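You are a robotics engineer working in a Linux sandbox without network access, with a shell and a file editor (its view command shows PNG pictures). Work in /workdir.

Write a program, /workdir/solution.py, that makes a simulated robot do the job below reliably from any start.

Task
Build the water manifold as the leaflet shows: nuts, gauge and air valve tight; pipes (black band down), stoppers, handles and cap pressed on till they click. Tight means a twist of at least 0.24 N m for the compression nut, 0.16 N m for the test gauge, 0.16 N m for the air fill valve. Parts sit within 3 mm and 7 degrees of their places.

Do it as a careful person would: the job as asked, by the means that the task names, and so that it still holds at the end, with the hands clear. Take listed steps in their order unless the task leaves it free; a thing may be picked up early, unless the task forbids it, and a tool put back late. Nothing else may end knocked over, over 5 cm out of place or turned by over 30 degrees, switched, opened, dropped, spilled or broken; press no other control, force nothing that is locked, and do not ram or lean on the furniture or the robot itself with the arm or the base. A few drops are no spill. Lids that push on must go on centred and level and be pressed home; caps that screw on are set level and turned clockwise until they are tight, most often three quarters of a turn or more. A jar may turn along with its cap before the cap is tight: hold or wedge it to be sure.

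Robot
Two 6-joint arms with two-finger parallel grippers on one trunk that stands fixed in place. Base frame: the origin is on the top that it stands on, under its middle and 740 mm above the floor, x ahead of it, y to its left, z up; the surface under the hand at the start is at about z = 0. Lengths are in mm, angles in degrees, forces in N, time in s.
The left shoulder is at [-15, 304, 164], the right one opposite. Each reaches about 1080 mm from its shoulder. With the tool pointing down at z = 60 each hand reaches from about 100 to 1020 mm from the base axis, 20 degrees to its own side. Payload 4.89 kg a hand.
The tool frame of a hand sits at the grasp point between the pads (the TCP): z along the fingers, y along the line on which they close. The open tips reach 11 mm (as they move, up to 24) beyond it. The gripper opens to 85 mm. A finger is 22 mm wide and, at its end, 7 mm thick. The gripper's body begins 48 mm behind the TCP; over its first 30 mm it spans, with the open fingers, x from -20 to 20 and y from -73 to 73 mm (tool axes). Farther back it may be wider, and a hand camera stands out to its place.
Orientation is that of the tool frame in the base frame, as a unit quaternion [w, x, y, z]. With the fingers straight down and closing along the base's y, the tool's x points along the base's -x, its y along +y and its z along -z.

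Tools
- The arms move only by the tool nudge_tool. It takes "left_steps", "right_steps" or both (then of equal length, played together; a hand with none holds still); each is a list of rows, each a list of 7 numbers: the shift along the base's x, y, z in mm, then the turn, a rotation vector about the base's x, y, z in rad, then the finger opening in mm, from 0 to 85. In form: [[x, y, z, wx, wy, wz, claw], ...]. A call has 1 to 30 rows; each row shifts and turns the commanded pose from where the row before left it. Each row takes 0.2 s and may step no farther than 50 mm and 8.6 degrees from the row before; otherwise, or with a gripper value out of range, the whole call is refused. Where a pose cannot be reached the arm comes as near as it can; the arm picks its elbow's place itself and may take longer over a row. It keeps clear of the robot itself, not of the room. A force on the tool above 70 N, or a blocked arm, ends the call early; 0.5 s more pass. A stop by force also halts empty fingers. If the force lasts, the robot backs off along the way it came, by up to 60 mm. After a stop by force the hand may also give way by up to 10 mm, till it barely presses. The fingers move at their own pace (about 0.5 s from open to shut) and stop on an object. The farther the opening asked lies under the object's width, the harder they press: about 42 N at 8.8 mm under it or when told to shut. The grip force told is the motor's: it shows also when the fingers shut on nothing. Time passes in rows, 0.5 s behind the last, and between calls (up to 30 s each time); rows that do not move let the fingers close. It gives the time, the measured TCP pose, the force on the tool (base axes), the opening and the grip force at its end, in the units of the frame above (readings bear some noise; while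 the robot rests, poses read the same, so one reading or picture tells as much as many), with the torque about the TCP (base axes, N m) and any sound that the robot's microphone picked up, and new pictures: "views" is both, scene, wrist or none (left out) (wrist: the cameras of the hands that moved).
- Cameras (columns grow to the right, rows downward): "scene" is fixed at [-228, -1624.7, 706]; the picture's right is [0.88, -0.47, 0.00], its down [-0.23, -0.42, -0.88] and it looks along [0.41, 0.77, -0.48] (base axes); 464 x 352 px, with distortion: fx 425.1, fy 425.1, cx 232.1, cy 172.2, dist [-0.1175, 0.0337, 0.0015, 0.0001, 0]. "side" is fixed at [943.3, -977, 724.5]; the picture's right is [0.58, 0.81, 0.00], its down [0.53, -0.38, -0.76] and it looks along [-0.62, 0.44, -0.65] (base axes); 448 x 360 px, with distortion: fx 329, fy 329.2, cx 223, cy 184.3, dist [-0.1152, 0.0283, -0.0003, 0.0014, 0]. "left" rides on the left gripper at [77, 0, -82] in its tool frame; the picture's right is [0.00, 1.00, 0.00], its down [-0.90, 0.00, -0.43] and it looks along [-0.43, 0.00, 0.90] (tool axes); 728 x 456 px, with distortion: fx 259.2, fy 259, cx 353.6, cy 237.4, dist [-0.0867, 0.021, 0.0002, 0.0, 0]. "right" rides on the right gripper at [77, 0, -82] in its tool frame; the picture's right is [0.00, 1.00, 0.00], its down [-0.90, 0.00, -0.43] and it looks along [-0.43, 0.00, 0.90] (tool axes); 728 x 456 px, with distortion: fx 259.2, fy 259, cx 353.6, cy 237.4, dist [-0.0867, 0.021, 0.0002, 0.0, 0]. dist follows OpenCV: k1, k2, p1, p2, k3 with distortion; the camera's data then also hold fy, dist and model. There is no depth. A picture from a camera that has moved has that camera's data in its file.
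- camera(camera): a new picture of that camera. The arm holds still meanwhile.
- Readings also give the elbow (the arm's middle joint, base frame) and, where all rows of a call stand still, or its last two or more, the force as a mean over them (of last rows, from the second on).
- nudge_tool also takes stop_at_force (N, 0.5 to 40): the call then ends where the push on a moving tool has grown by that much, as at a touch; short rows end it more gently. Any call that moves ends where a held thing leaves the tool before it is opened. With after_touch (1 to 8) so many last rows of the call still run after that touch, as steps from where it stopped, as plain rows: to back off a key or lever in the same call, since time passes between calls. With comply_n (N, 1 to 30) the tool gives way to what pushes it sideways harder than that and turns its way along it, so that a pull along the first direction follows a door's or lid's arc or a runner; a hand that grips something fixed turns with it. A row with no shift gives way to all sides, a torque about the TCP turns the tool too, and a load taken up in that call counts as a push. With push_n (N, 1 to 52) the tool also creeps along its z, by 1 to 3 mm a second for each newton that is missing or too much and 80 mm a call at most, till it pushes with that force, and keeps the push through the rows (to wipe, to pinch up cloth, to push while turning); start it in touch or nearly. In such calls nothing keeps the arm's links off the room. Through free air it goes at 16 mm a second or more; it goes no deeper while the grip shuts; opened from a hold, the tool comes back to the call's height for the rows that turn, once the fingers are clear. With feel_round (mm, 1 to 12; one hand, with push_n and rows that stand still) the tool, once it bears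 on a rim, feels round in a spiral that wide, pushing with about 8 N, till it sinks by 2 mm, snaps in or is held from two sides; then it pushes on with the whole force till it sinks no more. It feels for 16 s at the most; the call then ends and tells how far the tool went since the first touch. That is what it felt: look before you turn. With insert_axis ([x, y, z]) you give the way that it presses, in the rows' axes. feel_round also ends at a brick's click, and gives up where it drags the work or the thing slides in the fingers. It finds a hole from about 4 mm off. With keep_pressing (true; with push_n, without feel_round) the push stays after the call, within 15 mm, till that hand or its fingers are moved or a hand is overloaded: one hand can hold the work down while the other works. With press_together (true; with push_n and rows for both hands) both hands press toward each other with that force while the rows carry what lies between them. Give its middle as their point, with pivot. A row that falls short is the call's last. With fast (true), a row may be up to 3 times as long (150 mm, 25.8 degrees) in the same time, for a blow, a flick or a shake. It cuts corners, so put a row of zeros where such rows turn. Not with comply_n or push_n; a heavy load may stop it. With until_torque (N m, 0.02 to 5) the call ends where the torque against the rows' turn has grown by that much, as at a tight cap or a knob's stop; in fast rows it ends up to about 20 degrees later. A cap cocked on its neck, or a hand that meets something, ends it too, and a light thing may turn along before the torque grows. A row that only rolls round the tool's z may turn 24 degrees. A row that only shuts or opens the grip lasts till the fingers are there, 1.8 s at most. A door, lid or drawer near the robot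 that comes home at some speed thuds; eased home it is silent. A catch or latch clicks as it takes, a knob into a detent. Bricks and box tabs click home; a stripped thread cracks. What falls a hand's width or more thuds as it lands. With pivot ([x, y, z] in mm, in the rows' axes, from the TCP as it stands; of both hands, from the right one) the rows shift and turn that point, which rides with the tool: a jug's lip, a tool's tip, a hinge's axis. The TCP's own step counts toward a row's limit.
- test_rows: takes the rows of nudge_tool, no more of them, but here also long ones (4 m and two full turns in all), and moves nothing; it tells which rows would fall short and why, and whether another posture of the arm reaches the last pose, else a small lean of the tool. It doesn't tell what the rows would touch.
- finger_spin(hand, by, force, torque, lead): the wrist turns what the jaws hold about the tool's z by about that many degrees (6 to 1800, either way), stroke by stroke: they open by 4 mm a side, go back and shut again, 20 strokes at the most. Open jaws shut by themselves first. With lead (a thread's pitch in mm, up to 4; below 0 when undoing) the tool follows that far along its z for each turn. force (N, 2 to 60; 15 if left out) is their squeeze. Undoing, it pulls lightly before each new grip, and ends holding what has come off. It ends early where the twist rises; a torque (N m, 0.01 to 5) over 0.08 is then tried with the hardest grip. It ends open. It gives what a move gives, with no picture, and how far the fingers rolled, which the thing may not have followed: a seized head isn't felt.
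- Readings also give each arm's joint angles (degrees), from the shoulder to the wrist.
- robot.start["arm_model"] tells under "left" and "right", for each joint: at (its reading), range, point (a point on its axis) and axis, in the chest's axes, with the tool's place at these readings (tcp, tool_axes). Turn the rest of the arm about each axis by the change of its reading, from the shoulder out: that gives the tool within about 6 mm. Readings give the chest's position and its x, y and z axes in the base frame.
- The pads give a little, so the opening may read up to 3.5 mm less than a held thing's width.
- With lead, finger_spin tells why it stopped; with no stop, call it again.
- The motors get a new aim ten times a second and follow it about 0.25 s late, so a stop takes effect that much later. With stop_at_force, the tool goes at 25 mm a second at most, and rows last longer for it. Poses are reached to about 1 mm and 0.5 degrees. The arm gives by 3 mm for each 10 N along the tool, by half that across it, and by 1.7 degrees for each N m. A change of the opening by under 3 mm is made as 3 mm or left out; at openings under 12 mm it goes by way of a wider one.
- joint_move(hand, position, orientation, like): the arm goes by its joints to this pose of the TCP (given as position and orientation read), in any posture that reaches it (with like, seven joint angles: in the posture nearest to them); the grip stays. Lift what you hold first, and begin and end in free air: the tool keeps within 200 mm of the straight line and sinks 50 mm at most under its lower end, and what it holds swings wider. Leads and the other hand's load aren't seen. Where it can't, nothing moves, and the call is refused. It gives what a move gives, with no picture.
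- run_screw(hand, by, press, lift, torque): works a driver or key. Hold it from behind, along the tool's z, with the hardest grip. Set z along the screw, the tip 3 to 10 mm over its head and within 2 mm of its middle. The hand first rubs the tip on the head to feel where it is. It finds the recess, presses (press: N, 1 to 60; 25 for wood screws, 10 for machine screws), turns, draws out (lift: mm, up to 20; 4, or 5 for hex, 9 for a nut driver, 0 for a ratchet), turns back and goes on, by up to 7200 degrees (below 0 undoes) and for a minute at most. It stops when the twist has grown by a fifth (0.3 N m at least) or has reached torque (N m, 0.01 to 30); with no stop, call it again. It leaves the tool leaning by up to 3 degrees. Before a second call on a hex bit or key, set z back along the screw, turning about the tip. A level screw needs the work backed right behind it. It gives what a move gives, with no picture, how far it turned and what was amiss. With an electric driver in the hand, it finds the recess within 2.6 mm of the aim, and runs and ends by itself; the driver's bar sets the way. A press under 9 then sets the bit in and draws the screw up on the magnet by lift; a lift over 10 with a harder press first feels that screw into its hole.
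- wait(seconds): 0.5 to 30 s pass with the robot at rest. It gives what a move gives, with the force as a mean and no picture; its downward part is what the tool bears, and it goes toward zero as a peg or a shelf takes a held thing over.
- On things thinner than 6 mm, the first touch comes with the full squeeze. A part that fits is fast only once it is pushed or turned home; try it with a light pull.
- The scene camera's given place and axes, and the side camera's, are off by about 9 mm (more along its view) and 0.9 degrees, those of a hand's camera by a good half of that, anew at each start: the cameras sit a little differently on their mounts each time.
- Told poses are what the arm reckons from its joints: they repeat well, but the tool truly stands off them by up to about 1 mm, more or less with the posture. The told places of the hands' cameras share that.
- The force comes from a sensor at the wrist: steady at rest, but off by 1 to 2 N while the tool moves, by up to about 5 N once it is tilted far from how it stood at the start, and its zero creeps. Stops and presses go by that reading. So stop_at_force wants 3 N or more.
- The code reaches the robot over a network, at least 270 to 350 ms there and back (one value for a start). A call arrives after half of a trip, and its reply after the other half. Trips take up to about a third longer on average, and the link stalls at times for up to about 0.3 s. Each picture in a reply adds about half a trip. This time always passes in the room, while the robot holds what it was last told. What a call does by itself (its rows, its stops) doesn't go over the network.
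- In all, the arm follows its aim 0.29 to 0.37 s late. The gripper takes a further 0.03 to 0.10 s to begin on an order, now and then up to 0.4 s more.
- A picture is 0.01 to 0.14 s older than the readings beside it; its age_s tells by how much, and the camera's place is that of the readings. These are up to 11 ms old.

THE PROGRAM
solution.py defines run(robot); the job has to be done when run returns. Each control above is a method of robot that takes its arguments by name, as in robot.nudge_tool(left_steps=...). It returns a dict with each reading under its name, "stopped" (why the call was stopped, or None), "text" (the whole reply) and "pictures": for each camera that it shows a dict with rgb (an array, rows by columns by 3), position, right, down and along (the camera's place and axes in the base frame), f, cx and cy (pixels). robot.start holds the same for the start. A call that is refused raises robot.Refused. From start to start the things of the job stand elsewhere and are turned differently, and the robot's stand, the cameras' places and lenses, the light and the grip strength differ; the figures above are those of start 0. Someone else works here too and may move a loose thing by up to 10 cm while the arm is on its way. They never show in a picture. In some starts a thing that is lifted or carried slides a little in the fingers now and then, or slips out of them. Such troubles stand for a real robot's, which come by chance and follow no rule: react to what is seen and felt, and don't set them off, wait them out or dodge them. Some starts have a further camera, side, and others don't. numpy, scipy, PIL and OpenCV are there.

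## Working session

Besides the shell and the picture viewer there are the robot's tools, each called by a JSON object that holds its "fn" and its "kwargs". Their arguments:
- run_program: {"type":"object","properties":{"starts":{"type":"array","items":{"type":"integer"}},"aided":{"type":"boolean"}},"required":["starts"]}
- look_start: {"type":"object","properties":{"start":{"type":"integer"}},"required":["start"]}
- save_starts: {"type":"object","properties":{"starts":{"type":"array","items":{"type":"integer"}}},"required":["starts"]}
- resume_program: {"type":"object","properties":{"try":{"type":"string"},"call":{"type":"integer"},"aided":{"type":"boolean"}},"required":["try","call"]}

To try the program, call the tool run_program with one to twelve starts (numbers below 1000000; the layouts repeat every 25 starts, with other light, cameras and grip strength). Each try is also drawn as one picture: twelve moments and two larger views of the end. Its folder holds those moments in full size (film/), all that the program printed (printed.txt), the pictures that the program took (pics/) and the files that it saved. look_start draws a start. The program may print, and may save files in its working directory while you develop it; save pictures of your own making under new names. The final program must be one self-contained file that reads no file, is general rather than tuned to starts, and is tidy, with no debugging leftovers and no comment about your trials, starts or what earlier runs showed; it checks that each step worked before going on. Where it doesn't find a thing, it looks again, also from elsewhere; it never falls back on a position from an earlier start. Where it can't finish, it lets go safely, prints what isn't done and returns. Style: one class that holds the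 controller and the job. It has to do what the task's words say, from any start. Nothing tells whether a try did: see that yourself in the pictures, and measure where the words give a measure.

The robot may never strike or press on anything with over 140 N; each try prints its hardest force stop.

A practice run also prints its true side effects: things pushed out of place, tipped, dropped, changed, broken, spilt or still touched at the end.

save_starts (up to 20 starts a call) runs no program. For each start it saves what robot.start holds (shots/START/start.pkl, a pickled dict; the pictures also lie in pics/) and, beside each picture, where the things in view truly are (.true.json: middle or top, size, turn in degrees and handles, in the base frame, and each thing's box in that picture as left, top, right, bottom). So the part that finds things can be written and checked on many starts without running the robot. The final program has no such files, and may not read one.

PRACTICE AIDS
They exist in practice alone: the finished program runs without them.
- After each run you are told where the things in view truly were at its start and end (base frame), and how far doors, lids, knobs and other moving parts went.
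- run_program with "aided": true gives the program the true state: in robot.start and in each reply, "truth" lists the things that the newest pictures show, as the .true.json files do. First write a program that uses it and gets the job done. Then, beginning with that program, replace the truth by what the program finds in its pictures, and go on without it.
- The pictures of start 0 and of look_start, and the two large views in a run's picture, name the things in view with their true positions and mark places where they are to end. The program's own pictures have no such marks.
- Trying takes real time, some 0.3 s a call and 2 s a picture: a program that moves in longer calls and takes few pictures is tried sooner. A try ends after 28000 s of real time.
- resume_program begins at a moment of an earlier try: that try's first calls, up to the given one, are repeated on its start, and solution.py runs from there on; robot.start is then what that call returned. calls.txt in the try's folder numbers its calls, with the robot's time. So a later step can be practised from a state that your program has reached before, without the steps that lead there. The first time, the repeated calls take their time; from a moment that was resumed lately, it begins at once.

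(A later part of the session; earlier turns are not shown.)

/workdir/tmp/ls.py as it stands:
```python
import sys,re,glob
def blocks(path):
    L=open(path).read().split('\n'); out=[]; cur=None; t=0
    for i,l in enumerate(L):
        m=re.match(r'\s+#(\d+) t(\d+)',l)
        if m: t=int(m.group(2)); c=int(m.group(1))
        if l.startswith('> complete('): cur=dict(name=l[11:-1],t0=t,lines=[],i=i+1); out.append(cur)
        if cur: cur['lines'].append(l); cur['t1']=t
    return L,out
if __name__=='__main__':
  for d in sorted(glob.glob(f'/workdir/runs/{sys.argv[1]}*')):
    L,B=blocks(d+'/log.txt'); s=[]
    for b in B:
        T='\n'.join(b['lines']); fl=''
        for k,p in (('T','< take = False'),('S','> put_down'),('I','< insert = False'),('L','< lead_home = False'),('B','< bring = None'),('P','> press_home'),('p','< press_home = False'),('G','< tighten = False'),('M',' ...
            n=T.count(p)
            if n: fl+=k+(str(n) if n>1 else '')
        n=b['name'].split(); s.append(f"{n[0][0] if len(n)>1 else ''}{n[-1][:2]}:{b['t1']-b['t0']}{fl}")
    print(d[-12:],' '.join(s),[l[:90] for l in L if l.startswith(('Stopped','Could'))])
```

{"fn": "run_program", "kwargs": {"starts": [250,252,253,256,258,262,263,265,267,270,271,274]}}

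```text
start 250: the program ran to its end; ended at 1644 s after 640 calls; force stops 0; side effects: none; picture: runs/014_start250/film.png
truly, at the start (base frame, mm): water manifold middle [277.0, -590.0, 42.0], turned -90.0 degrees; compression ring middle [403.0, -824.0, 5.0], turned 83.0 degrees; compression ring middle [106.0, -966.0, 5.0], turned -158.0 degrees; compression ring middle [424.0, -692.0, 5.0], turned 156.0 degrees; red pex pipe middle [417.0, -286.0, 53.0], turned -96.0 degrees; compression nut middle [135.0, -851.0, 11.0], turned 139.0 degrees; pipe stopper middle [360.0, -560.0, 11.0], turned 96.0 degrees; red valve handle middle [416.0, -922.0, 7.0], turned -43.0 degrees; white pex pipe middle [412.0, -336.0, 53.0], turned -96.0 degrees; compression nut middle [423.0, -766.0, 11.0], turned 120.0 degrees; pipe stopper middle [187.0, -303.0, 11.0], turned -66.0 degrees; white valve handle middle [338.0, -987.0, 7.0], turned -15.0 degrees; blue pex pipe middle [422.0, -236.0, 53.0], turned -96.0 degrees; compression nut middle [117.0, -614.0, 11.0], turned 14.0 degrees; pipe stopper middle [460.0, -587.0, 11.0], turned -143.0 degrees; blue valve handle middle [159.0, -675.0, 7.0], turned 124.0 degrees
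truly, at the end (base frame, mm): water manifold middle [276.0, -589.0, 42.0], turned -90.0 degrees; compression ring middle [288.0, -525.0, 73.0], turned 149.0 degrees; compression ring middle [157.0, -705.0, 5.0], turned 25.0 degrees; compression ring middle [289.0, -590.0, 73.0], turned 123.0 degrees; red pex pipe middle [288.0, -524.0, 113.0], turned -125.0 degrees; compression nut middle [289.0, -589.0, 76.0], turned -157.0 degrees; pipe stopper middle [289.0, -654.0, 158.0], turned -102.0 degrees; red valve handle middle [243.0, -525.0, 60.0], turned -90.0 degrees; white pex pipe middle [289.0, -589.0, 113.0], turned -125.0 degrees; compression nut middle [288.0, -524.0, 76.0], turned 165.0 degrees; pipe stopper middle [289.0, -589.0, 158.0], turned -75.0 degrees; white valve handle middle [244.0, -590.0, 60.0], turned 91.0 degrees; blue pex pipe middle [289.0, -654.0, 113.0], turned -99.0 degrees; compression nut middle [289.0, -654.0, 76.0], turned 11.0 degrees; pipe stopper middle [288.0, -524.0, 158.0], turned 101.0 degrees; blue valve handle middle [244.0, -655.0, 60.0], turned 90.0 degrees
calls 640 clock 1643.5 mounted 17 loose 1

start 252: the program ran to its end; ended at 1977 s after 796 calls; force stops 0; side effects: none; picture: runs/014_start252/film.png
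truly, at the start (base frame, mm): water manifold middle [260.0, -127.0, 42.0], turned -103.0 degrees; compression ring middle [398.0, -364.0, 5.0], turned 93.0 degrees; compression ring middle [224.0, -346.0, 5.0], turned -9.0 degrees; compression ring middle [391.0, -409.0, 5.0], turned 72.0 degrees; red pex pipe middle [332.0, 193.0, 53.0], turned -92.0 degrees; compression nut middle [54.0, -271.0, 11.0], turned 54.0 degrees; pipe stopper middle [313.0, 334.0, 11.0], turned 30.0 degrees; red valve handle middle [227.0, -481.0, 7.0], turned -84.0 degrees; white pex pipe middle [330.0, 143.0, 53.0], turned -92.0 degrees; compression nut middle [452.0, -140.0, 11.0], turned 122.0 degrees; pipe stopper middle [421.0, 262.0, 11.0], turned 10.0 degrees; white valve handle middle [460.0, 60.0, 7.0], turned -99.0 degrees; blue pex pipe middle [333.0, 243.0, 53.0], turned -92.0 degrees; compression nut middle [420.0, -499.0, 11.0], turned -122.0 degrees; pipe stopper middle [177.0, 259.0, 11.0], turned -167.0 degrees; blue valve handle middle [319.0, -491.0, 7.0], turned 10.0 degrees
truly, at the end (base frame, mm): water manifold middle [257.0, -132.0, 42.0], turned -104.0 degrees; compression ring middle [270.0, -134.0, 73.0], turned 114.0 degrees; compression ring middle [254.0, -197.0, 73.0], turned 2.0 degrees; compression ring middle [285.0, -71.0, 73.0], turned 77.0 degrees; red pex pipe middle [285.0, -71.0, 113.0], turned -87.0 degrees; compression nut middle [285.0, -71.0, 76.0], turned 87.0 degrees; pipe stopper middle [285.0, -71.0, 158.0], turned 61.0 degrees; red valve handle middle [241.0, -61.0, 60.0], turned 77.0 degrees; white pex pipe middle [270.0, -135.0, 113.0], turned -40.0 degrees; compression nut middle [270.0, -135.0, 76.0], turned 158.0 degrees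; pipe stopper middle [270.0, -135.0, 158.0], turned -73.0 degrees; white valve handle middle [404.0, 59.0, 7.0], turned -117.0 degrees; blue pex pipe middle [254.0, -198.0, 113.0], turned -74.0 degrees; compression nut middle [254.0, -198.0, 76.0], turned -119.0 degrees; pipe stopper middle [254.0, -198.0, 158.0], turned 86.0 degrees; blue valve handle middle [211.0, -187.0, 60.0], turned -103.0 degrees
calls 796 clock 1977.0 mounted 17 loose 1

start 253: the program ran to its end; ended at 1366 s after 566 calls; force stops 0; side effects: none; picture: runs/014_start253/film.png
truly, at the start (base frame, mm): water manifold middle [220.0, -154.0, 42.0], turned -92.0 degrees; compression ring middle [173.0, -565.0, 5.0], turned -137.0 degrees; compression ring middle [262.0, -372.0, 5.0], turned -78.0 degrees; compression ring middle [409.0, -427.0, 5.0], turned 1.0 degrees; red pex pipe middle [323.0, 112.0, 53.0], turned -110.0 degrees; compression nut middle [37.0, -108.0, 11.0], turned -34.0 degrees; pipe stopper middle [168.0, 261.0, 11.0], turned 73.0 degrees; red valve handle middle [231.0, -523.0, 7.0], turned -168.0 degrees; white pex pipe middle [306.0, 65.0, 53.0], turned -110.0 degrees; compression nut middle [399.0, -184.0, 11.0], turned -97.0 degrees; pipe stopper middle [408.0, 50.0, 11.0], turned -65.0 degrees; white valve handle middle [335.0, -269.0, 7.0], turned 32.0 degrees; blue pex pipe middle [340.0, 159.0, 53.0], turned -110.0 degrees; compression nut middle [402.0, -316.0, 11.0], turned -88.0 degrees; pipe stopper middle [94.0, -170.0, 11.0], turned -7.0 degrees; blue valve handle middle [258.0, -426.0, 7.0], turned -80.0 degrees
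truly, at the end (base frame, mm): water manifold middle [215.0, -158.0, 42.0], turned -94.0 degrees; compression ring middle [232.0, -94.0, 73.0], turned 93.0 degrees; compression ring middle [228.0, -158.0, 73.0], turned 71.0 degrees; red pex pipe middle [231.0, -93.0, 113.0], turned -154.0 degrees; compression nut middle [223.0, -223.0, 76.0], turned -125.0 degrees; pipe stopper middle [223.0, -223.0, 158.0], turned 162.0 degrees; red valve handle middle [187.0, -91.0, 60.0], turned 87.0 degrees; white pex pipe middle [227.0, -158.0, 113.0], turned -159.0 degrees; compression nut middle [227.0, -158.0, 76.0], turned -57.0 degrees; pipe stopper middle [231.0, -93.0, 158.0], turned -165.0 degrees; white valve handle middle [183.0, -156.0, 60.0], turned -93.0 degrees; blue pex pipe middle [223.0, -223.0, 113.0], turned 157.0 degrees; compression nut middle [231.0, -93.0, 76.0], turned -18.0 degrees; pipe stopper middle [227.0, -158.0, 158.0], turned -18.0 degrees; blue valve handle middle [179.0, -220.0, 60.0], turned -93.0 degrees; test gauge middle [219.0, -293.0, 81.0], turned 157.0 degrees
calls 566 clock 1365.8 mounted 18 loose 0

start 256: the program ran to its end; ended at 2714 s after 1056 calls; force stops 0; side effects: none; picture: runs/014_start256/film.png
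truly, at the start (base frame, mm): water manifold middle [284.0, -6.0, 42.0], turned -89.0 degrees; compression ring middle [418.0, -285.0, 5.0], turned 32.0 degrees; compression ring middle [398.0, -28.0, 5.0], turned -180.0 degrees; compression ring middle [142.0, -303.0, 5.0], turned 16.0 degrees; red pex pipe middle [336.0, 259.0, 53.0], turned -89.0 degrees; compression nut middle [400.0, -152.0, 11.0], turned -23.0 degrees; pipe stopper middle [447.0, 170.0, 11.0], turned -122.0 degrees; red valve handle middle [356.0, -300.0, 7.0], turned 93.0 degrees; white pex pipe middle [336.0, 209.0, 53.0], turned -89.0 degrees; compression nut middle [474.0, -414.0, 11.0], turned 0.0 degrees; pipe stopper middle [217.0, 387.0, 11.0], turned 14.0 degrees; white valve handle middle [157.0, 54.0, 7.0], turned -93.0 degrees; blue pex pipe middle [335.0, 309.0, 53.0], turned -89.0 degrees; compression nut middle [94.0, 26.0, 11.0], turned 40.0 degrees; pipe stopper middle [453.0, 6.0, 11.0], turned 16.0 degrees; blue valve handle middle [301.0, -341.0, 7.0], turned -165.0 degrees
truly, at the end (base frame, mm): water manifold middle [282.0, -8.0, 42.0], turned -89.0 degrees; compression ring middle [295.0, 57.0, 73.0], turned 16.0 degrees; compression ring middle [295.0, -6.0, 73.0], turned -165.0 degrees; compression ring middle [295.0, -73.0, 73.0], turned -32.0 degrees; red pex pipe middle [294.0, 58.0, 113.0], turned -120.0 degrees; compression nut middle [295.0, -7.0, 76.0], turned 4.0 degrees; pipe stopper middle [253.0, 19.0, 34.0], turned 51.0 degrees; red valve handle middle [249.0, 57.0, 60.0], turned 90.0 degrees; white pex pipe middle [295.0, -7.0, 113.0], turned 61.0 degrees; compression nut middle [294.0, 58.0, 76.0], turned -1.0 degrees; pipe stopper middle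 [296.0, -72.0, 158.0], turned -57.0 degrees; white valve handle middle [250.0, -8.0, 60.0], turned 91.0 degrees; blue pex pipe middle [296.0, -72.0, 113.0], turned -164.0 degrees; compression nut middle [296.0, -72.0, 76.0], turned -2.0 degrees; pipe stopper middle [295.0, -7.0, 158.0], turned -169.0 degrees; blue valve handle middle [251.0, -73.0, 60.0], turned 91.0 degrees
calls 1056 clock 2713.9 mounted 17 loose 1

start 258: the program ran to its end; ended at 1919 s after 797 calls; force stops 0; side effects: pm gauge on the floor; picture: runs/014_start258/film.png
truly, at the start (base frame, mm): water manifold middle [198.0, -184.0, 42.0], turned -176.0 degrees; compression ring middle [248.0, -511.0, 5.0], turned 111.0 degrees; compression ring middle [403.0, -390.0, 5.0], turned 34.0 degrees; compression ring middle [273.0, -586.0, 5.0], turned -11.0 degrees; red pex pipe middle [358.0, 40.0, 53.0], turned -76.0 degrees; compression nut middle [386.0, -311.0, 11.0], turned 70.0 degrees; pipe stopper middle [469.0, -114.0, 11.0], turned 26.0 degrees; red valve handle middle [169.0, -290.0, 7.0], turned -160.0 degrees; white pex pipe middle [370.0, -9.0, 53.0], turned -76.0 degrees; compression nut middle [424.0, -560.0, 11.0], turned -99.0 degrees; pipe stopper middle [272.0, 169.0, 11.0], turned -151.0 degrees; white valve handle middle [193.0, -377.0, 7.0], turned 176.0 degrees; blue pex pipe middle [346.0, 88.0, 53.0], turned -76.0 degrees; compression nut middle [161.0, -503.0, 11.0], turned 5.0 degrees; pipe stopper middle [450.0, 124.0, 11.0], turned 63.0 degrees; blue valve handle middle [313.0, -566.0, 7.0], turned 87.0 degrees
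truly, at the end (base frame, mm): water manifold middle [200.0, -187.0, 42.0], turned -175.0 degrees; compression ring middle [201.0, -199.0, 72.0], turned 35.0 degrees; red pex pipe middle [266.0, -194.0, 113.0], turned -88.0 degrees; compression nut middle [201.0, -199.0, 70.0], turned -89.0 degrees; pipe stopper middle [136.0, -204.0, 158.0], turned 90.0 degrees; red valve handle middle [262.0, -149.0, 60.0], turned 5.0 degrees; white pex pipe middle [201.0, -199.0, 113.0], turned -86.0 degrees; compression nut middle [136.0, -204.0, 76.0], turned 118.0 degrees; pipe stopper middle [266.0, -194.0, 158.0], turned 110.0 degrees; white valve handle middle [197.0, -154.0, 60.0], turned -177.0 degrees; blue pex pipe middle [136.0, -204.0, 113.0], turned -141.0 degrees; compression nut middle [266.0, -194.0, 76.0], turned 49.0 degrees; pipe stopper middle [201.0, -199.0, 158.0], turned 155.0 degrees; blue valve handle middle [133.0, -160.0, 60.0], turned 2.0 degrees; test gauge middle [-1041.0, -1651.0, -718.0], turned 65.0 degrees; air fill valve middle [331.0, -188.0, 80.0], turned -55.0 degrees
calls 797 clock 1919.0 mounted 17 loose 0

start 262: the program ran to its end; ended at 3500 s after 1374 calls; force stops 0; side effects: none; picture: runs/014_start262/film.png
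truly, at the start (base frame, mm): water manifold middle [227.0, -140.0, 42.0], turned -90.0 degrees; compression ring middle [409.0, -341.0, 5.0], turned 126.0 degrees; compression ring middle [366.0, -256.0, 5.0], turned 9.0 degrees; compression ring middle [249.0, -479.0, 5.0], turned -70.0 degrees; red pex pipe middle [338.0, 190.0, 53.0], turned -78.0 degrees; compression nut middle [190.0, -470.0, 11.0], turned -67.0 degrees; pipe stopper middle [408.0, 95.0, 11.0], turned -171.0 degrees; red valve handle middle [422.0, -225.0, 7.0], turned -169.0 degrees; white pex pipe middle [348.0, 141.0, 53.0], turned -78.0 degrees; compression nut middle [285.0, -380.0, 11.0], turned -106.0 degrees; pipe stopper middle [315.0, 30.0, 11.0], turned -15.0 degrees; white valve handle middle [165.0, -373.0, 7.0], turned 86.0 degrees; blue pex pipe middle [327.0, 239.0, 53.0], turned -78.0 degrees; compression nut middle [324.0, -552.0, 11.0], turned 23.0 degrees; pipe stopper middle [342.0, -78.0, 11.0], turned -127.0 degrees; blue valve handle middle [484.0, -422.0, 7.0], turned 108.0 degrees
truly, at the end (base frame, mm): water manifold middle [220.0, -145.0, 42.0], turned -93.0 degrees; compression ring middle [233.0, -145.0, 73.0], turned -168.0 degrees; compression ring middle [235.0, -81.0, 72.0], turned -77.0 degrees; compression ring middle [230.0, -210.0, 73.0], turned -84.0 degrees; red pex pipe middle [236.0, -81.0, 113.0], turned -29.0 degrees; compression nut middle [230.0, -210.0, 76.0], turned -107.0 degrees; pipe stopper middle [236.0, -81.0, 158.0], turned 126.0 degrees; red valve handle middle [191.0, -78.0, 62.0], turned 88.0 degrees; white pex pipe middle [233.0, -146.0, 113.0], turned -79.0 degrees; compression nut middle [236.0, -81.0, 70.0], turned 22.0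 degrees; pipe stopper middle [230.0, -211.0, 158.0], turned 22.0 degrees; white valve handle middle [191.0, -111.0, 39.0], turned -90.0 degrees; blue pex pipe middle [230.0, -211.0, 113.0], turned -65.0 degrees; compression nut middle [233.0, -146.0, 76.0], turned 77.0 degrees; pipe stopper middle [233.0, -146.0, 158.0], turned -91.0 degrees; blue valve handle middle [185.0, -209.0, 60.0], turned 88.0 degrees
calls 1374 clock 3499.7 mounted 17 loose 1

start 263: the program ran to its end; ended at 2449 s after 902 calls; force stops 0; side effects: none; picture: runs/014_start263/film.png
truly, at the start (base frame, mm): water manifold middle [230.0, -33.0, 42.0], turned -84.0 degrees; compression ring middle [121.0, -264.0, 5.0], turned 101.0 degrees; compression ring middle [270.0, -465.0, 5.0], turned -20.0 degrees; compression ring middle [164.0, -400.0, 5.0], turned -14.0 degrees; red pex pipe middle [275.0, 243.0, 53.0], turned -82.0 degrees; compression nut middle [116.0, -158.0, 11.0], turned -22.0 degrees; pipe stopper middle [83.0, 106.0, 11.0], turned -3.0 degrees; red valve handle middle [21.0, -162.0, 7.0], turned -42.0 degrees; white pex pipe middle [282.0, 194.0, 53.0], turned -82.0 degrees; compression nut middle [251.0, -348.0, 11.0], turned -17.0 degrees; pipe stopper middle [287.0, 360.0, 11.0], turned 44.0 degrees; white valve handle middle [379.0, -102.0, 7.0], turned 20.0 degrees; blue pex pipe middle [269.0, 293.0, 53.0], turned -82.0 degrees; compression nut middle [174.0, -303.0, 11.0], turned 43.0 degrees; pipe stopper middle [408.0, 86.0, 11.0], turned 33.0 degrees; blue valve handle middle [351.0, -388.0, 7.0], turned 4.0 degrees
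truly, at the end (base frame, mm): water manifold middle [229.0, -35.0, 42.0], turned -84.0 degrees; red pex pipe middle [235.0, 31.0, 113.0], turned -70.0 degrees; compression nut middle [242.0, -34.0, 76.0], turned 4.0 degrees; pipe stopper middle [248.0, -98.0, 158.0], turned -130.0 degrees; red valve handle middle [190.0, 26.0, 60.0], turned -84.0 degrees; white pex pipe middle [242.0, -34.0, 113.0], turned -93.0 degrees; compression nut middle [235.0, 31.0, 76.0], turned 12.0 degrees; pipe stopper middle [242.0, -34.0, 158.0], turned -69.0 degrees; white valve handle middle [197.0, -38.0, 60.0], turned 96.0 degrees; blue pex pipe middle [248.0, -98.0, 113.0], turned -9.0 degrees; compression nut middle [248.0, -98.0, 76.0], turned 66.0 degrees; pipe stopper middle [235.0, 31.0, 158.0], turned -148.0 degrees; blue valve handle middle [204.0, -103.0, 60.0], turned 96.0 degrees; test gauge middle [375.0, -4.0, 22.0], turned 91.0 degrees; air fill valve middle [228.0, 96.0, 76.0], turned 156.0 degrees; valve dust cap middle [228.0, 96.0, 93.0], turned 99.0 degrees
calls 902 clock 2448.9 mounted 17 loose 1

start 265: the program ran to its end; ended at 1891 s after 683 calls; force stops 0; side effects: none; picture: runs/014_start265/film.png
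truly, at the start (base frame, mm): water manifold middle [181.0, -208.0, 42.0], turned -8.0 degrees; compression ring middle [442.0, -365.0, 5.0], turned 59.0 degrees; compression ring middle [331.0, -465.0, 5.0], turned 120.0 degrees; compression ring middle [429.0, -632.0, 5.0], turned 90.0 degrees; red pex pipe middle [349.0, 108.0, 53.0], turned -120.0 degrees; compression nut middle [220.0, -440.0, 11.0], turned -112.0 degrees; pipe stopper middle [203.0, 159.0, 11.0], turned -27.0 degrees; red valve handle middle [223.0, -538.0, 7.0], turned -80.0 degrees; white pex pipe middle [324.0, 64.0, 53.0], turned -120.0 degrees; compression nut middle [386.0, -410.0, 11.0], turned 41.0 degrees; white valve handle middle [154.0, -545.0, 7.0], turned 131.0 degrees; blue pex pipe middle [374.0, 151.0, 53.0], turned -120.0 degrees; compression nut middle [281.0, -406.0, 11.0], turned -58.0 degrees; pipe stopper middle [471.0, 119.0, 11.0], turned 131.0 degrees; blue valve handle middle [296.0, -519.0, 7.0], turned -124.0 degrees; test gauge middle [420.0, -274.0, 22.0], turned 102.0 degrees
truly, at the end (base frame, mm): water manifold middle [180.0, -211.0, 42.0], turned -8.0 degrees; compression ring middle [183.0, -198.0, 73.0], turned 85.0 degrees; compression ring middle [246.0, -207.0, 73.0], turned 141.0 degrees; compression ring middle [118.0, -190.0, 72.0], turned -116.0 degrees; red pex pipe middle [117.0, -190.0, 113.0], turned -66.0 degrees; compression nut middle [246.0, -207.0, 76.0], turned -104.0 degrees; pipe stopper middle [246.0, -207.0, 158.0], turned -165.0 degrees; red valve handle middle [111.0, -234.0, 60.0], turned 172.0 degrees; white pex pipe middle [182.0, -198.0, 113.0], turned -96.0 degrees; compression nut middle [182.0, -198.0, 76.0], turned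 129.0 degrees; pipe stopper middle [117.0, -190.0, 158.0], turned 175.0 degrees; white valve handle middle [176.0, -243.0, 60.0], turned 172.0 degrees; blue pex pipe middle [246.0, -207.0, 113.0], turned -98.0 degrees; compression nut middle [117.0, -190.0, 70.0], turned 86.0 degrees; pipe stopper middle [182.0, -198.0, 158.0], turned 112.0 degrees; blue valve handle middle [240.0, -252.0, 60.0], turned -8.0 degrees
calls 683 clock 1890.4 mounted 18 loose 0

start 267: the program ran to its end; ended at 1213 s after 462 calls; force stops 0; side effects: none; picture: runs/014_start267/film.png
truly, at the start (base frame, mm): water manifold middle [277.0, -90.0, 42.0], turned -90.0 degrees; compression ring middle [456.0, -128.0, 5.0], turned 20.0 degrees; compression ring middle [356.0, -527.0, 5.0], turned -162.0 degrees; compression ring middle [295.0, -334.0, 5.0], turned -114.0 degrees; red pex pipe middle [302.0, 242.0, 53.0], turned -94.0 degrees; compression nut middle [136.0, -156.0, 11.0], turned 141.0 degrees; pipe stopper middle [224.0, 338.0, 11.0], turned 85.0 degrees; red valve handle middle [116.0, -275.0, 7.0], turned -32.0 degrees; white pex pipe middle [299.0, 192.0, 53.0], turned -94.0 degrees; compression nut middle [324.0, -427.0, 11.0], turned -2.0 degrees; pipe stopper middle [362.0, -78.0, 11.0], turned -123.0 degrees; white valve handle middle [423.0, -480.0, 7.0], turned 151.0 degrees; blue pex pipe middle [306.0, 292.0, 53.0], turned -94.0 degrees; compression nut middle [208.0, -419.0, 11.0], turned 119.0 degrees; pipe stopper middle [393.0, 290.0, 11.0], turned 33.0 degrees; blue valve handle middle [223.0, -503.0, 7.0], turned -20.0 degrees
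truly, at the end (base frame, mm): water manifold middle [278.0, -90.0, 42.0], turned -90.0 degrees; compression ring middle [290.0, -90.0, 73.0], turned 40.0 degrees; compression ring middle [290.0, -155.0, 72.0], turned -157.0 degrees; compression ring middle [290.0, -25.0, 73.0], turned -116.0 degrees; red pex pipe middle [291.0, -25.0, 113.0], turned -124.0 degrees; compression nut middle [291.0, -25.0, 76.0], turned 177.0 degrees; pipe stopper middle [291.0, -155.0, 158.0], turned 146.0 degrees; red valve handle middle [246.0, -25.0, 60.0], turned 89.0 degrees; white pex pipe middle [291.0, -90.0, 113.0], turned -109.0 degrees; compression nut middle [291.0, -90.0, 76.0], turned -1.0 degrees; pipe stopper middle [291.0, -90.0, 158.0], turned -90.0 degrees; white valve handle middle [246.0, -90.0, 60.0], turned 89.0 degrees; blue pex pipe middle [291.0, -155.0, 113.0], turned -175.0 degrees; compression nut middle [291.0, -155.0, 70.0], turned -167.0 degrees; pipe stopper middle [291.0, -25.0, 158.0], turned -147.0 degrees; blue valve handle middle [246.0, -155.0, 60.0], turned 90.0 degrees
calls 462 clock 1213.1 mounted 18 loose 0

start 270: the program ran to its end; ended at 1472 s after 574 calls; force stops 0; side effects: none; picture: runs/014_start270/film.png
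truly, at the start (base frame, mm): water manifold middle [277.0, -90.0, 42.0], turned -90.0 degrees; compression ring middle [121.0, -268.0, 5.0], turned -133.0 degrees; compression ring middle [233.0, -479.0, 5.0], turned -93.0 degrees; compression ring middle [136.0, -190.0, 5.0], turned 170.0 degrees; red pex pipe middle [300.0, 219.0, 53.0], turned -88.0 degrees; compression nut middle [448.0, -184.0, 11.0], turned -156.0 degrees; pipe stopper middle [451.0, 135.0, 11.0], turned 42.0 degrees; red valve handle middle [400.0, -125.0, 7.0], turned -158.0 degrees; white pex pipe middle [301.0, 169.0, 53.0], turned -88.0 degrees; compression nut middle [323.0, -359.0, 11.0], turned 91.0 degrees; pipe stopper middle [144.0, -67.0, 11.0], turned 154.0 degrees; white valve handle middle [73.0, -110.0, 7.0], turned -108.0 degrees; blue pex pipe middle [298.0, 269.0, 53.0], turned -88.0 degrees; compression nut middle [182.0, -287.0, 11.0], turned 60.0 degrees; pipe stopper middle [378.0, 286.0, 11.0], turned 69.0 degrees; blue valve handle middle [317.0, -304.0, 7.0], turned -111.0 degrees
truly, at the end (base frame, mm): water manifold middle [275.0, -90.0, 42.0], turned -89.0 degrees; compression ring middle [287.0, -25.0, 73.0], turned -90.0 degrees; compression ring middle [288.0, -155.0, 73.0], turned 28.0 degrees; compression ring middle [288.0, -89.0, 73.0], turned -175.0 degrees; red pex pipe middle [287.0, -24.0, 113.0], turned -126.0 degrees; compression nut middle [288.0, -89.0, 76.0], turned -148.0 degrees; pipe stopper middle [287.0, -24.0, 158.0], turned -174.0 degrees; red valve handle middle [242.0, -25.0, 60.0], turned 90.0 degrees; white pex pipe middle [288.0, -89.0, 113.0], turned -97.0 degrees; compression nut middle [288.0, -154.0, 76.0], turned 58.0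 degrees; pipe stopper middle [288.0, -154.0, 158.0], turned 176.0 degrees; white valve handle middle [243.0, -90.0, 60.0], turned 90.0 degrees; blue pex pipe middle [288.0, -154.0, 113.0], turned -43.0 degrees; compression nut middle [287.0, -24.0, 76.0], turned 125.0 degrees; pipe stopper middle [288.0, -89.0, 158.0], turned 152.0 degrees; blue valve handle middle [243.0, -155.0, 60.0], turned -89.0 degrees
calls 574 clock 1471.6 mounted 18 loose 0

start 271: the program ran to its end; ended at 2061 s after 813 calls; force stops 0; side effects: none; picture: runs/014_start271/film.png
truly, at the start (base frame, mm): water manifold middle [253.0, -34.0, 42.0], turned -2.0 degrees; compression ring middle [452.0, -38.0, 5.0], turned -2.0 degrees; compression ring middle [310.0, -482.0, 5.0], turned 47.0 degrees; compression ring middle [319.0, -203.0, 5.0], turned 109.0 degrees; red pex pipe middle [322.0, 200.0, 53.0], turned -89.0 degrees; compression nut middle [192.0, -347.0, 11.0], turned -47.0 degrees; pipe stopper middle [198.0, 119.0, 11.0], turned -116.0 degrees; red valve handle middle [407.0, -511.0, 7.0], turned 101.0 degrees; white pex pipe middle [322.0, 150.0, 53.0], turned -89.0 degrees; compression nut middle [421.0, -452.0, 11.0], turned -92.0 degrees; pipe stopper middle [431.0, 166.0, 11.0], turned 47.0 degrees; white valve handle middle [454.0, -165.0, 7.0], turned -36.0 degrees; blue pex pipe middle [321.0, 250.0, 53.0], turned -89.0 degrees; compression nut middle [60.0, -131.0, 11.0], turned -97.0 degrees; pipe stopper middle [144.0, 197.0, 11.0], turned 23.0 degrees; blue valve handle middle [177.0, -218.0, 7.0], turned 44.0 degrees
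truly, at the end (base frame, mm): water manifold middle [253.0, -34.0, 42.0], turned -1.0 degrees; compression ring middle [188.0, -20.0, 73.0], turned -62.0 degrees; compression ring middle [317.0, -22.0, 73.0], turned 37.0 degrees; compression ring middle [254.0, -21.0, 73.0], turned -177.0 degrees; red pex pipe middle [188.0, -20.0, 113.0], turned -75.0 degrees; compression nut middle [188.0, -20.0, 76.0], turned -156.0 degrees; pipe stopper middle [253.0, -21.0, 158.0], turned -90.0 degrees; red valve handle middle [187.0, -65.0, 60.0], turned -1.0 degrees; white pex pipe middle [253.0, -21.0, 113.0], turned -88.0 degrees; compression nut middle [253.0, -21.0, 76.0], turned -91.0 degrees; pipe stopper middle [188.0, -20.0, 158.0], turned 38.0 degrees; white valve handle middle [252.0, -66.0, 60.0], turned -1.0 degrees; blue pex pipe middle [318.0, -23.0, 113.0], turned -144.0 degrees; compression nut middle [122.0, -80.0, 31.0], turned -117.0 degrees; pipe stopper middle [318.0, -23.0, 158.0], turned 74.0 degrees; blue valve handle middle [317.0, -68.0, 60.0], turned 178.0 degrees
calls 813 clock 2060.8 mounted 17 loose 0

start 274: the program ran to its end; ended at 2036 s after 939 calls; force stops 0; side effects: none; picture: runs/014_start274/film.png
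truly, at the start (base frame, mm): water manifold middle [282.0, 29.0, 42.0], turned -90.0 degrees; compression ring middle [182.0, 83.0, 5.0], turned -120.0 degrees; compression ring middle [485.0, -245.0, 5.0], turned 32.0 degrees; compression ring middle [399.0, -26.0, 5.0], turned -148.0 degrees; red pex pipe middle [316.0, 317.0, 53.0], turned -83.0 degrees; compression nut middle [78.0, -300.0, 11.0], turned 155.0 degrees; pipe stopper middle [423.0, 375.0, 11.0], turned -27.0 degrees; red valve handle middle [103.0, -140.0, 7.0], turned -129.0 degrees; white pex pipe middle [322.0, 268.0, 53.0], turned -83.0 degrees; compression nut middle [132.0, -209.0, 11.0], turned -53.0 degrees; pipe stopper middle [351.0, 425.0, 11.0], turned -22.0 degrees; white valve handle middle [324.0, -191.0, 7.0], turned -133.0 degrees; blue pex pipe middle [310.0, 367.0, 53.0], turned -83.0 degrees; compression nut middle [495.0, -364.0, 11.0], turned 129.0 degrees; pipe stopper middle [380.0, 171.0, 11.0], turned 0.0 degrees; blue valve handle middle [372.0, -354.0, 7.0], turned 56.0 degrees
truly, at the end (base frame, mm): water manifold middle [281.0, 29.0, 42.0], turned -90.0 degrees; compression ring middle [293.0, -36.0, 73.0], turned -142.0 degrees; compression ring middle [294.0, 29.0, 73.0], turned 82.0 degrees; compression ring middle [294.0, 93.0, 73.0], turned -170.0 degrees; red pex pipe middle [294.0, 94.0, 113.0], turned 45.0 degrees; compression nut middle [294.0, -36.0, 76.0], turned 31.0 degrees; pipe stopper middle [130.0, 96.0, 10.0], turned -130.0 degrees; red valve handle middle [249.0, 94.0, 60.0], turned 90.0 degrees; white pex pipe middle [294.0, 29.0, 113.0], turned -101.0 degrees; compression nut middle [294.0, 29.0, 76.0], turned 6.0 degrees; pipe stopper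 middle [351.0, 425.0, 11.0], turned -22.0 degrees; white valve handle middle [249.0, 29.0, 60.0], turned 90.0 degrees; blue pex pipe middle [294.0, -36.0, 113.0], turned -52.0 degrees; compression nut middle [294.0, 94.0, 76.0], turned -160.0 degrees; pipe stopper middle [294.0, -36.0, 158.0], turned -71.0 degrees; blue valve handle middle [249.0, -36.0, 60.0], turned 90.0 degrees
calls 939 clock 2035.8 mounted 16 loose 2
```

```bash
cd /workdir/tmp; python3 ls.py 014; for r in ../runs/014_*; do echo ${r##*start} drops $(grep -c DROP $r/log.txt) exam $(grep -c "> examine" $r/log.txt) $(grep "SKIP\|Traceback\|back_out(" $r/log.txt | cut -c1-90 | tr '\n' ';'); done
```

```text
014_start250 wpi:48PF3 rpi:32F bpi:42PF3 wri:66IBF rri:27 bri:620IB wnu:28 rnu:27 bnu:29 wst:30F2 rst:54SF3 bst:91SIBF3 wha:106S2F2 rha:90S2F bha:70SF2 va:58SF ca:32F2 ga:139F []
014_start252 wpi:87IBPF3 rpi:26F bpi:277S5IBF7 wri:29 rri:26 bri:66IB wnu:28 rnu:126IB bnu:59SF wst:105IBF2 rst:34F2 bst:33F2 wha:693T17S rha:57SF3 bha:101S2F4 va:26F ca:27F ga:130F []
014_start253 wpi:100TSFm rpi:104SIBF2 bpi:245SIBF wri:67IBM rri:71IB bri:27 wnu:34F rnu:63IB bnu:35M wst:31F2 rst:33F bst:31F wha:91S2F2 rha:64SF2 bha:102S2F3 va:158SF ca:26F ga:36F []
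014_start256 wpi:169S2IBF2 rpi:31F bpi:41PF3 wri:24 rri:25 bri:28 wnu:30 rnu:65IB bnu:31 wst:56SF rst:1705SR3 bst:68SF3 wha:50SF2 rha:32F bha:56MF va:172SMF ca:60IBF ga:24F []
014_start258 wpi:36F2 rpi:36PF3 bpi:194S3IBF5 wri:30 rri:26 bri:60IB wnu:246 rnu:78IBF bnu:72S wst:32F2 rst:31F2 bst:51SF2 wha:152TS4NF4 rha:107SkF bha:252S5IBMkF4 va:140S2IL2MF3 ca:30F ga:296IB []
014_start262 wpi:41PF3 rpi:33F bpi:43PF3 wri:31F rri:63IB bri:70TIB wnu:70IB rnu:149 bnu:51F wst:84IBF2 rst:104S2F2 bst:67SF2 wha:1255IBR rha:195S2IL2PF4 bha:322TS7F4m va:594T14S2F ca:26F2 ga:247T3SIBMFm3 []
014_start263 wpi:50PF2 rpi:56IBF bpi:125SIBF2 wri:65IB rri:40F bri:29R wnu:48F rnu:66IB bnu:102TIBm wst:31F2 rst:91S2F2 bst:56SF2 wha:98S2F rha:101SkF bha:238S4MkF4 va:153SF ca:33F ga:1018T11S2IB []
014_start265 wpi:39F2 rpi:73IBF bpi:116SIBF2 wri:27 rri:77IBF bri:178IBF wnu:31 rnu:167 bnu:31 wst:62IBF2 rst:54SF2 bst:152S3F wha:181S2kF3 rha:293TS3k2F bha:125S2kF2 va:69SMF ca:134TSIBNF2 ga:33F []
014_start267 wpi:42PF3 rpi:30F2 bpi:31F2 wri:31F rri:31F bri:34F wnu:65TF rnu:28 bnu:160 wst:112IBF rst:61SF2 bst:100S2NF wha:34F2 rha:65SF2 bha:136SNRkF2 va:39F ca:31F2 ga:91IBkF []
014_start270 wpi:36F rpi:33F bpi:74IBF2 wri:28 rri:36F bri:68TF wnu:30 rnu:78IB bnu:54S wst:34F rst:111TS2F2 bst:56SF2 wha:55SF3 rha:133T2SFm2 bha:189S3kF2 va:149F ca:184S3F2 ga:30F []
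014_start271 wpi:34F rpi:38PF3 bpi:28F wri:96TIBFm rri:70IBF bri:33F wnu:258IBF rnu:253IB bnu:165 wst:28F2 rst:184S4F bst:61SF wha:119S2F rha:131S2NF bha:104SIL2F4 va:94SF ca:201S2IL2BPM2F6 ga:117IBF []
014_start274 wpi:39F rpi:89IBF bpi:39PF2 wri:66IB rri:58IB bri:60IB wnu:90IB rnu:147TIB bnu:33 wst:392S18F3 rst:347TS17F4 bst:85S2MF2 wha:102S2F rha:68SF bha:116TS2Fm va:63SMF ca:65IBF ga:130F []
250 drops 3 exam 25 SKIP blue ring no blue ring is to be found;
252 drops 6 exam 31 SKIP white handle the white handle could not be made fast;
253 drops 5 exam 14
256 drops 4 exam 34 SKIP red stopper the red stopper could not be made fast;
258 drops 7 exam 15 SKIP gauge no gauge is to be found;
262 drops 9 exam 45 SKIP white handle the white handle could not be made fast;
263 drops 9 exam 39 SKIP gauge the gauge could not be made fast;
265 drops 8 exam 17
267 drops 3 exam 6
270 drops 5 exam 11
271 drops 7 exam 34 SKIP blue nut no blue nut is to be found;
274 drops 10 exam 17 SKIP white stopper the white stopper could not be made fast;SKIP red stopper the red stopper could not be made fast;
```

```bash
cd /workdir/tmp; cat lb.py; python3 lb.py 274 "white stopper" | cut -c1-190 | head -70
```

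```text
import sys,re
from ls import blocks
run,name=sys.argv[1],sys.argv[2]; a=int(sys.argv[3]) if len(sys.argv)>3 else 0; b=int(sys.argv[4]) if len(sys.argv)>4 else 999
L,B=blocks(f'/workdir/runs/{run}/log.txt' if '_' in run else __import__('glob').glob(f'/workdir/runs/*_start{run}')[-1]+'/log.txt')
for k in B:
    if k['name']==name:
        out=[]
        for l in k['lines']:
            if l.startswith(('> track','< track','> search','< search = True','> measure','< measure = True','> take','> best_plan','< complete','> see_m','< see_manifold = True','> stroke_plan','> lead_home','> insert','> complete','> bring','< take = True','< put_down')): continue
            l=re.sub(r' cpu [\d.]+','',l); l=re.sub(r'mount .*','',l); l=l.replace('stop_at_force','saf').replace('until_torque','ut').replace('feel_round','feel').replace('push_n','push').replace('  ',' ').replace(', ',' ').replace(' -> ',' ').replace('yaw ','y').replace('tilt ','t').replace('gap ','')
            out.append(l[:175])
        print('\n'.join(out[a:b]))
< best_plan = plan right direct=False cost=8.3 w=(20 21.5) black stopper lying [379.4 170.7] dir 179 r181 s1.22 tool [372.5 170.9 26.7] y-181 t2 rest [127.7 81.7 10.1 y170.0] 
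  #291 t677 r 29r g34 [371.0 171.3 86.7] y-181 t2 33.7 F [-0.3 0.2 -1.2] Tz 0.02
  #292 picture
 measured black stopper lying [380. 170.7] dir 180 r165 s1.21
  #293 t679 r 1r g34 [372.0 170.8 77.3] y-180 t2 33.7 F [0.6 -0.2 0.0] Tz 0.01
  #294 t680 r 1r g34 [371.2 170.0 76.4] y-180 t2 33.7 F [-0.3 -0.1 -0.7] Tz 0.02
  #295 t683 r 11r g34 saf=8 [372.9 170.9 27.3] y-180 t2 33.7 F [-0.1 0.4 -0.4] Tz 0.02
  #296 t685 r 1r g0 [372.9 170.9 27.4] y-180 t2 20.8 F [-0.2 0.1 -0.2] Tz 0.03
  #297 t686 r 2r g0 [373.0 170.8 52.2] y-180 t2 20.8 F [0.8 -0.5 -1.4] Tz 0.0
> put_down([127.7 81.7 10.1 y170.0])
DROP black stopper in row 12 of 19
  #298 t690 r 14r g34 [164.5 118.8 134.6] y-265 t2 34.0 F [0.1 -0.4 -1.5] Tz 0.02 HEARD thud
  #299 t692 r 1r g0 [164.6 119.0 134.6] y-265 t2 0.0 F [0.3 -0.5 -1.5] Tz 0.01
  #300 t696 r 13r g85 [193.9 118.7 254.4] y0 t-0 85.1 F [0.9 0.1 -1.7] Tz 0.01
  #301 picture
> examine(white stopper [174. 154. 14.])
  #302 t698 r 3r g85 [191.0 154.0 137.8] y0 t-15 85.1 F [0.8 -0.1 -1.8] Tz 0.01
  #303 picture
  #304 t703 r 16r g85 [164.8 169.2 137.8] y-240 t-15 85.1 F [0.9 -0.8 -1.4] Tz 0.01
  #305 picture
  #306 t708 r 12r g85 [158.7 145.1 137.7] y-150 t-15 85.1 F [-0.6 -1.1 -0.5] Tz 0.02
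  #307 picture
< examine = True
 examined black stopper inverted [174. 154.2] dir 30 r100 s1.13 EX
< best_plan = plan right direct=False cost=8.5 w=(20 21.5) black stopper lying [422.3 374.5] dir 152 r260 s1.24 tool [416.2 377.7 26.7] y-208 t2 rest [136.8 83.3 10.1 y-150.0]
  #308 t715 r 10r g34 [414.8 378.6 87.0] y-208 t2 34.3 F [-0.1 0.0 -1.7] Tz 0.04
  #309 picture
 measured black stopper lying [422.7 374.3] dir 153 r165 s1.23
  #310 t717 r 1r g34 [415.4 377.9 76.6] y-207 t2 34.3 F [0.5 -0.8 -1.3] Tz 0.02
  #311 t720 r 10r g34 saf=8 [417.0 377.7 26.9] y-207 t2 34.3 F [-0.1 -0.6 -1.2] Tz 0.02
  #312 t722 r 1r g0 [417.7 376.9 27.2] y-207 t2 20.8 F [-0.2 -1.5 0.0] Tz 0.04
  #313 t723 r 2r g0 [417.1 376.6 51.5] y-207 t2 20.8 F [0.6 0.1 -2.1] Tz 0.0
> put_down([136.8 83.3 10.1 y-150.0])
  #314 t726 r 11r g0 [133.4 264.3 72.1] y-240 t2 20.8 F [0.7 -1.0 -0.2] Tz 0.02
  #315 t728 r 1r g0 [131.4 265.5 37.2] y-240 t2 20.8 F [-0.1 0.0 -1.9] Tz 0.03
  #316 t730 r 6r g0 saf=3.5 [131.6 265.5 27.1] y-240 t2 20.8 F [-0.3 -0.1 0.2] Tz 0.02
  #317 t731 r 2r g34 [132.2 264.6 71.5] y-240 t2 34.0 F [0.6 0.0 -0.7] Tz 0.02
< best_plan = plan right direct=False cost=8.0 w=(20 21.5) black stopper lying [135. 260.] dir 120 r300 s1.30 tool [131.7 265.7 28.2] y-240 t-13 rest [140.3 86.3 10.1 y-130.0]
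  #318 t736 r 2r g34 [138.3 254.0 86.0] y-240 t-13 34.0 F [0.4 -0.7 -0.9] Tz -0.01
  #319 picture
 measured black stopper lying [132.6 259.5] dir 119 r163 s1.20
  #320 t739 r 1r g34 [134.1 255.1 76.9] y-241 t-13 34.0 F [0.2 -1.0 -1.1] Tz -0.01
  #321 t740 r 1r g34 [135.2 255.5 76.8] y-241 t-13 34.0 F [0.8 -0.8 -1.4] Tz 0.0
  #322 t743 r 11r g34 saf=8 [130.4 264.7 28.1] y-241 t-13 34.0 F [1.2 -0.1 -1.4] Tz 0.03
  #323 t744 r 1r g0 [130.1 265.6 28.3] y-241 t-13 20.5 F [0.4 -0.9 -1.1] Tz 0.01
  #324 t746 r 2r g0 [130.0 265.3 52.5] y-241 t-13 20.5 F [1.0 -0.3 -1.5] Tz 0.01
> put_down([140.3 86.3 10.1 y-130.0])
  #325 t748 r 3r g0 [131.1 264.0 73.5] y-220 t-13 20.5 F [0.0 -0.7 -1.6] Tz -0.02
  #326 t749 r 1r g0 [130.5 264.0 37.9] y-220 t-13 20.5 F [-0.1 -0.6 -0.5] Tz -0.01
  #327 t751 r 6r g0 saf=3.5 [131.0 264.2 28.4] y-220 t-13 20.5 F [0.5 -0.9 2.1] Tz 0.01
  #328 t752 r 2r g34 [129.9 263.8 72.0] y-220 t-13 34.0 F [1.2 -0.9 -1.3] Tz 0.0
< best_plan = plan right direct=False cost=8.0 w=(20 21.5) black stopper lying [135. 260.] dir 140 r300 s1.30 tool [129.9 264.3 28.2] y-220 t-13 rest [136.8 83.3 10.1 y-150.0]
  #329 t757 r 1r g34 [139.8 255.8 86.9] y-220 t-13 34.0 F [1.3 -0.4 -1.6] Tz 0.01
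  #330 picture
 measured black stopper lying [136.1 259.3] dir 140 r161 s1.20
  #331 t759 r 1r g34 [139.4 257.1 77.2] y-220 t-13 34.0 F [0.3 -0.8 -1.0] Tz -0.02
  #332 t760 r 1r g34 [139.7 255.9 77.3] y-220 t-13 34.0 F [-0.1 -0.9 -0.8] Tz -0.01
  #333 t764 r 11r g34 saf=8 [130.5 263.1 28.6] y-220 t-13 34.0 F [0.3 -1.8 -0.4] Tz -0.03
  #334 t765 r 1r g0 [130.6 263.1 28.8] y-220 t-13 20.5 F [0.3 -1.2 -0.3] Tz -0.01
  #335 t766 r 2r g0 [131.5 263.4 53.6] y-220 t-13 20.5 F [0.7 -1.1 -1.6] Tz -0.01
> put_down([136.8 83.3 10.1 y-150.0])
  #336 t768 r 3r g0 [131.7 265.8 74.6] y-240 t-12 20.5 F [0.9 -1.0 -0.7] Tz 0.01
  #337 t769 r 1r g0 [132.1 265.8 38.4] y-240 t-12 20.5 F [1.0 -0.9 -0.8] Tz 0.01
  #338 t772 r 6r g0 saf=3.5 [131.9 266.1 28.7] y-240 t-12 20.5 F [-0.1 -0.5 -0.1] Tz -0.02
  #339 t773 r 2r g34 [131.9 266.1 74.7] y-240 t-12 34.0 F [0.7 -0.9 -0.4] Tz -0.01
< best_plan = plan right direct=False cost=8.1 w=(20 21.5) black stopper lying [135. 260.] dir 120 r300 s1.30 tool [131.7 265.7 28.2] y-240 t-13 rest [140.3 86.3 10.1 y-130.0]
  #340 t777 r 1r g34 [138.3 254.2 87.0] y-240 t-13 34.0 F [0.0 -0.8 -1.3] Tz -0.02
  #341 picture
 measured black stopper lying [134.8 260.1] dir 120 r163 s1.20
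  #342 t780 r 1r g34 [137.2 256.3 77.6] y-240 t-13 34.0 F [1.3 -0.9 -0.9] Tz 0.03
```

```bash
cd /workdir/tmp; python3 lb.py 252 "white handle" | cut -c1-190 | head -60
```

```text
< best_plan = plan right direct=False cost=6.4 w=(42 42) white handle lying [459.2 59.9] dir 171 r190 s1.28 tool [455.1 60.5 24.9] y-189 t2 rest [410.2 -156.6 7.0 y30.0] lying
  #401 t951 r 30r g28 [452.4 61.2 84.2] y-189 t3 28.1 F [-0.2 -0.2 -0.3] Tz -0.02
  #402 t952 r 1r g55 [452.4 61.1 84.3] y-189 t3 55.2 F [-0.4 -0.2 -0.5] Tz -0.01
  #403 picture
 measured white handle lying [459.4 59.5] dir 171 r168 s1.26
  #404 t954 r 1r g55 [452.9 60.2 75.0] y-189 t3 55.2 F [-1.0 -0.2 0.1] Tz -0.02
  #405 t955 r 1r g55 [453.8 60.6 73.8] y-189 t2 55.2 F [-0.8 -0.3 -0.1] Tz -0.02
  #406 t958 r 10r g55 saf=8 [455.7 60.6 24.3] y-189 t2 55.2 F [-0.5 -0.5 0.0] Tz -0.02
  #407 t960 r 1r g0 [455.6 60.7 25.0] y-189 t2 0.0 F [-0.9 -0.4 1.6] Tz -0.01
  #408 t962 r 3r g55 [453.3 61.9 84.4] y-189 t2 55.2 F [-0.6 -0.6 -0.4] Tz -0.04
  #409 picture
< take = False
> examine(white handle [397. 71.  7.])
  #410 t968 r 23r g85 [415.2 71.5 130.9] y0 t-15 85.2 F [-0.2 -0.9 -0.6] Tz -0.01
  #411 picture
  #412 t973 r 15r g85 [388.4 86.0 132.0] y-240 t-15 85.2 F [0.0 0.2 0.2] Tz -0.03
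  #413 picture
  #414 t981 r 30r g85 [388.4 57.8 131.2] y-113 t-14 85.2 F [-0.6 0.3 -0.7] Tz 0.01
  #415 t982 r 1r g85 [388.2 56.5 131.8] y-120 t-15 85.2 F [-0.3 0.7 -0.7] Tz 0.0
  #416 picture
< examine = True
 examined white handle lying [397.1 70.9] dir 171 r100 s1.03 EX
< best_plan = plan right direct=False cost=7.4 w=(42 42) white handle lying [397.1 70.9] dir 171 r100 s1.03 EX tool [393.0 71.5 24.9] y-189 t2 rest [431.7 -45.5 7.0 y-10.0] ly
  #417 t992 r 30r g55 [391.6 69.6 92.7] y-252 t3 55.2 F [-0.6 -0.1 0.0] Tz -0.01
  #418 t994 r 8r g55 [390.6 72.1 85.0] y-189 t2 55.2 F [-0.5 -0.2 -0.1] Tz -0.03
  #419 picture
 measured white handle lying [397.1 71. ] dir 171 r100 s1.03 EX
  #420 t996 r 1r g55 [390.9 72.3 75.2] y-189 t2 55.2 F [-0.5 -0.3 0.0] Tz -0.02
  #421 t999 r 10r g55 saf=8 [392.9 72.5 25.5] y-189 t2 55.2 F [-0.7 -0.5 0.4] Tz -0.01
  #422 t1000 r 1r g0 [392.9 72.7 25.8] y-189 t2 42.0 F [-0.5 -0.6 2.5] Tz -0.01
  #423 t1002 r 2r g0 [392.7 72.6 50.0] y-189 t2 42.0 F [-0.5 -0.7 -0.6] Tz -0.04
> put_down([431.7 -45.5 7.0 y-10.0])
DROP white handle in row 5 of 30
  #424 t1005 r 7r g54 [404.4 45.1 55.6] y-245 t1 54.5 F [-0.6 0.0 -0.2] Tz -0.04
  #425 t1006 r 1r g0 [404.3 45.2 55.4] y-245 t1 0.0 F [-0.4 -0.1 -0.6] Tz -0.04
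  #426 t1011 r 16r g85 [434.0 44.9 254.4] y0 t-0 84.7 F [-0.6 -0.2 -0.5] Tz -0.04
  #427 picture
> examine(white handle [404. 59.  7.])
  #428 t1014 r 3r g85 [421.1 58.6 132.6] y-0 t-15 84.7 F [-0.5 -0.7 0.0] Tz 0.01
  #429 picture
  #430 t1019 r 16r g85 [395.4 73.8 132.0] y-240 t-15 84.7 F [-0.1 0.2 -0.1] Tz -0.04
  #431 picture
  #432 t1026 r 30r g85 [395.4 45.3 131.5] y-112 t-14 84.7 F [-0.4 0.3 -0.9] Tz 0.0
  #433 t1028 r 1r g85 [395.6 44.2 132.4] y-120 t-15 84.7 F [-0.8 0.4 -1.2] Tz 0.01
  #434 picture
< examine = True
 examined white handle lying [403.8 58.7] dir 153 r100 s1.01 EX
< best_plan = plan right direct=True cost=9.8 w=(42 42) white handle lying [403.8 58.7] dir 153 r100 s1.01 EX tool [392.6 64.5 25.7] y-207 t45
  #435 t1037 r 30r g55 [366.3 78.6 68.4] y-241 t34 54.7 F [-0.1 -2.0 -0.7] Tz 0.15
  #436 t1039 r 5r g55 [355.4 84.5 68.7] y-207 t45 54.7 F [-0.4 -2.0 -0.7] Tz 0.19
  #437 picture
 measured white handle lying [404.4 58.5] dir 153 r100 s1.01 EX
  #438 t1040 r 1r g55 [362.1 79.7 62.1] y-207 t45 54.7 F [-0.6 -1.6 -0.5] Tz 0.17
  #439 t1042 r 1r g55 [361.6 81.1 59.9] y-207 t45 54.7 F [-0.3 -1.7 -0.3] Tz 0.19
  #440 t1046 r 10r g55 saf=8 [392.4 79.4 44.0] y-207 t45 54.7 F [-0.6 -2.4 -0.8] Tz 0.24 STOP stopped in row 10 (right hand): the arm was blocked (forearm on something outside
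  #441 t1047 r 1r g55 [354.5 84.4 68.2] y-207 t45 54.7 F [-0.4 -1.9 -1.0] Tz 0.19
  #442 picture
< take = False
> examine(white handle [404. 58.  7.])
  #443 t1053 r 21r g85 [421.1 58.8 131.2] y0 t-15 84.7 F [-0.5 -0.6 -0.1] Tz -0.02
```

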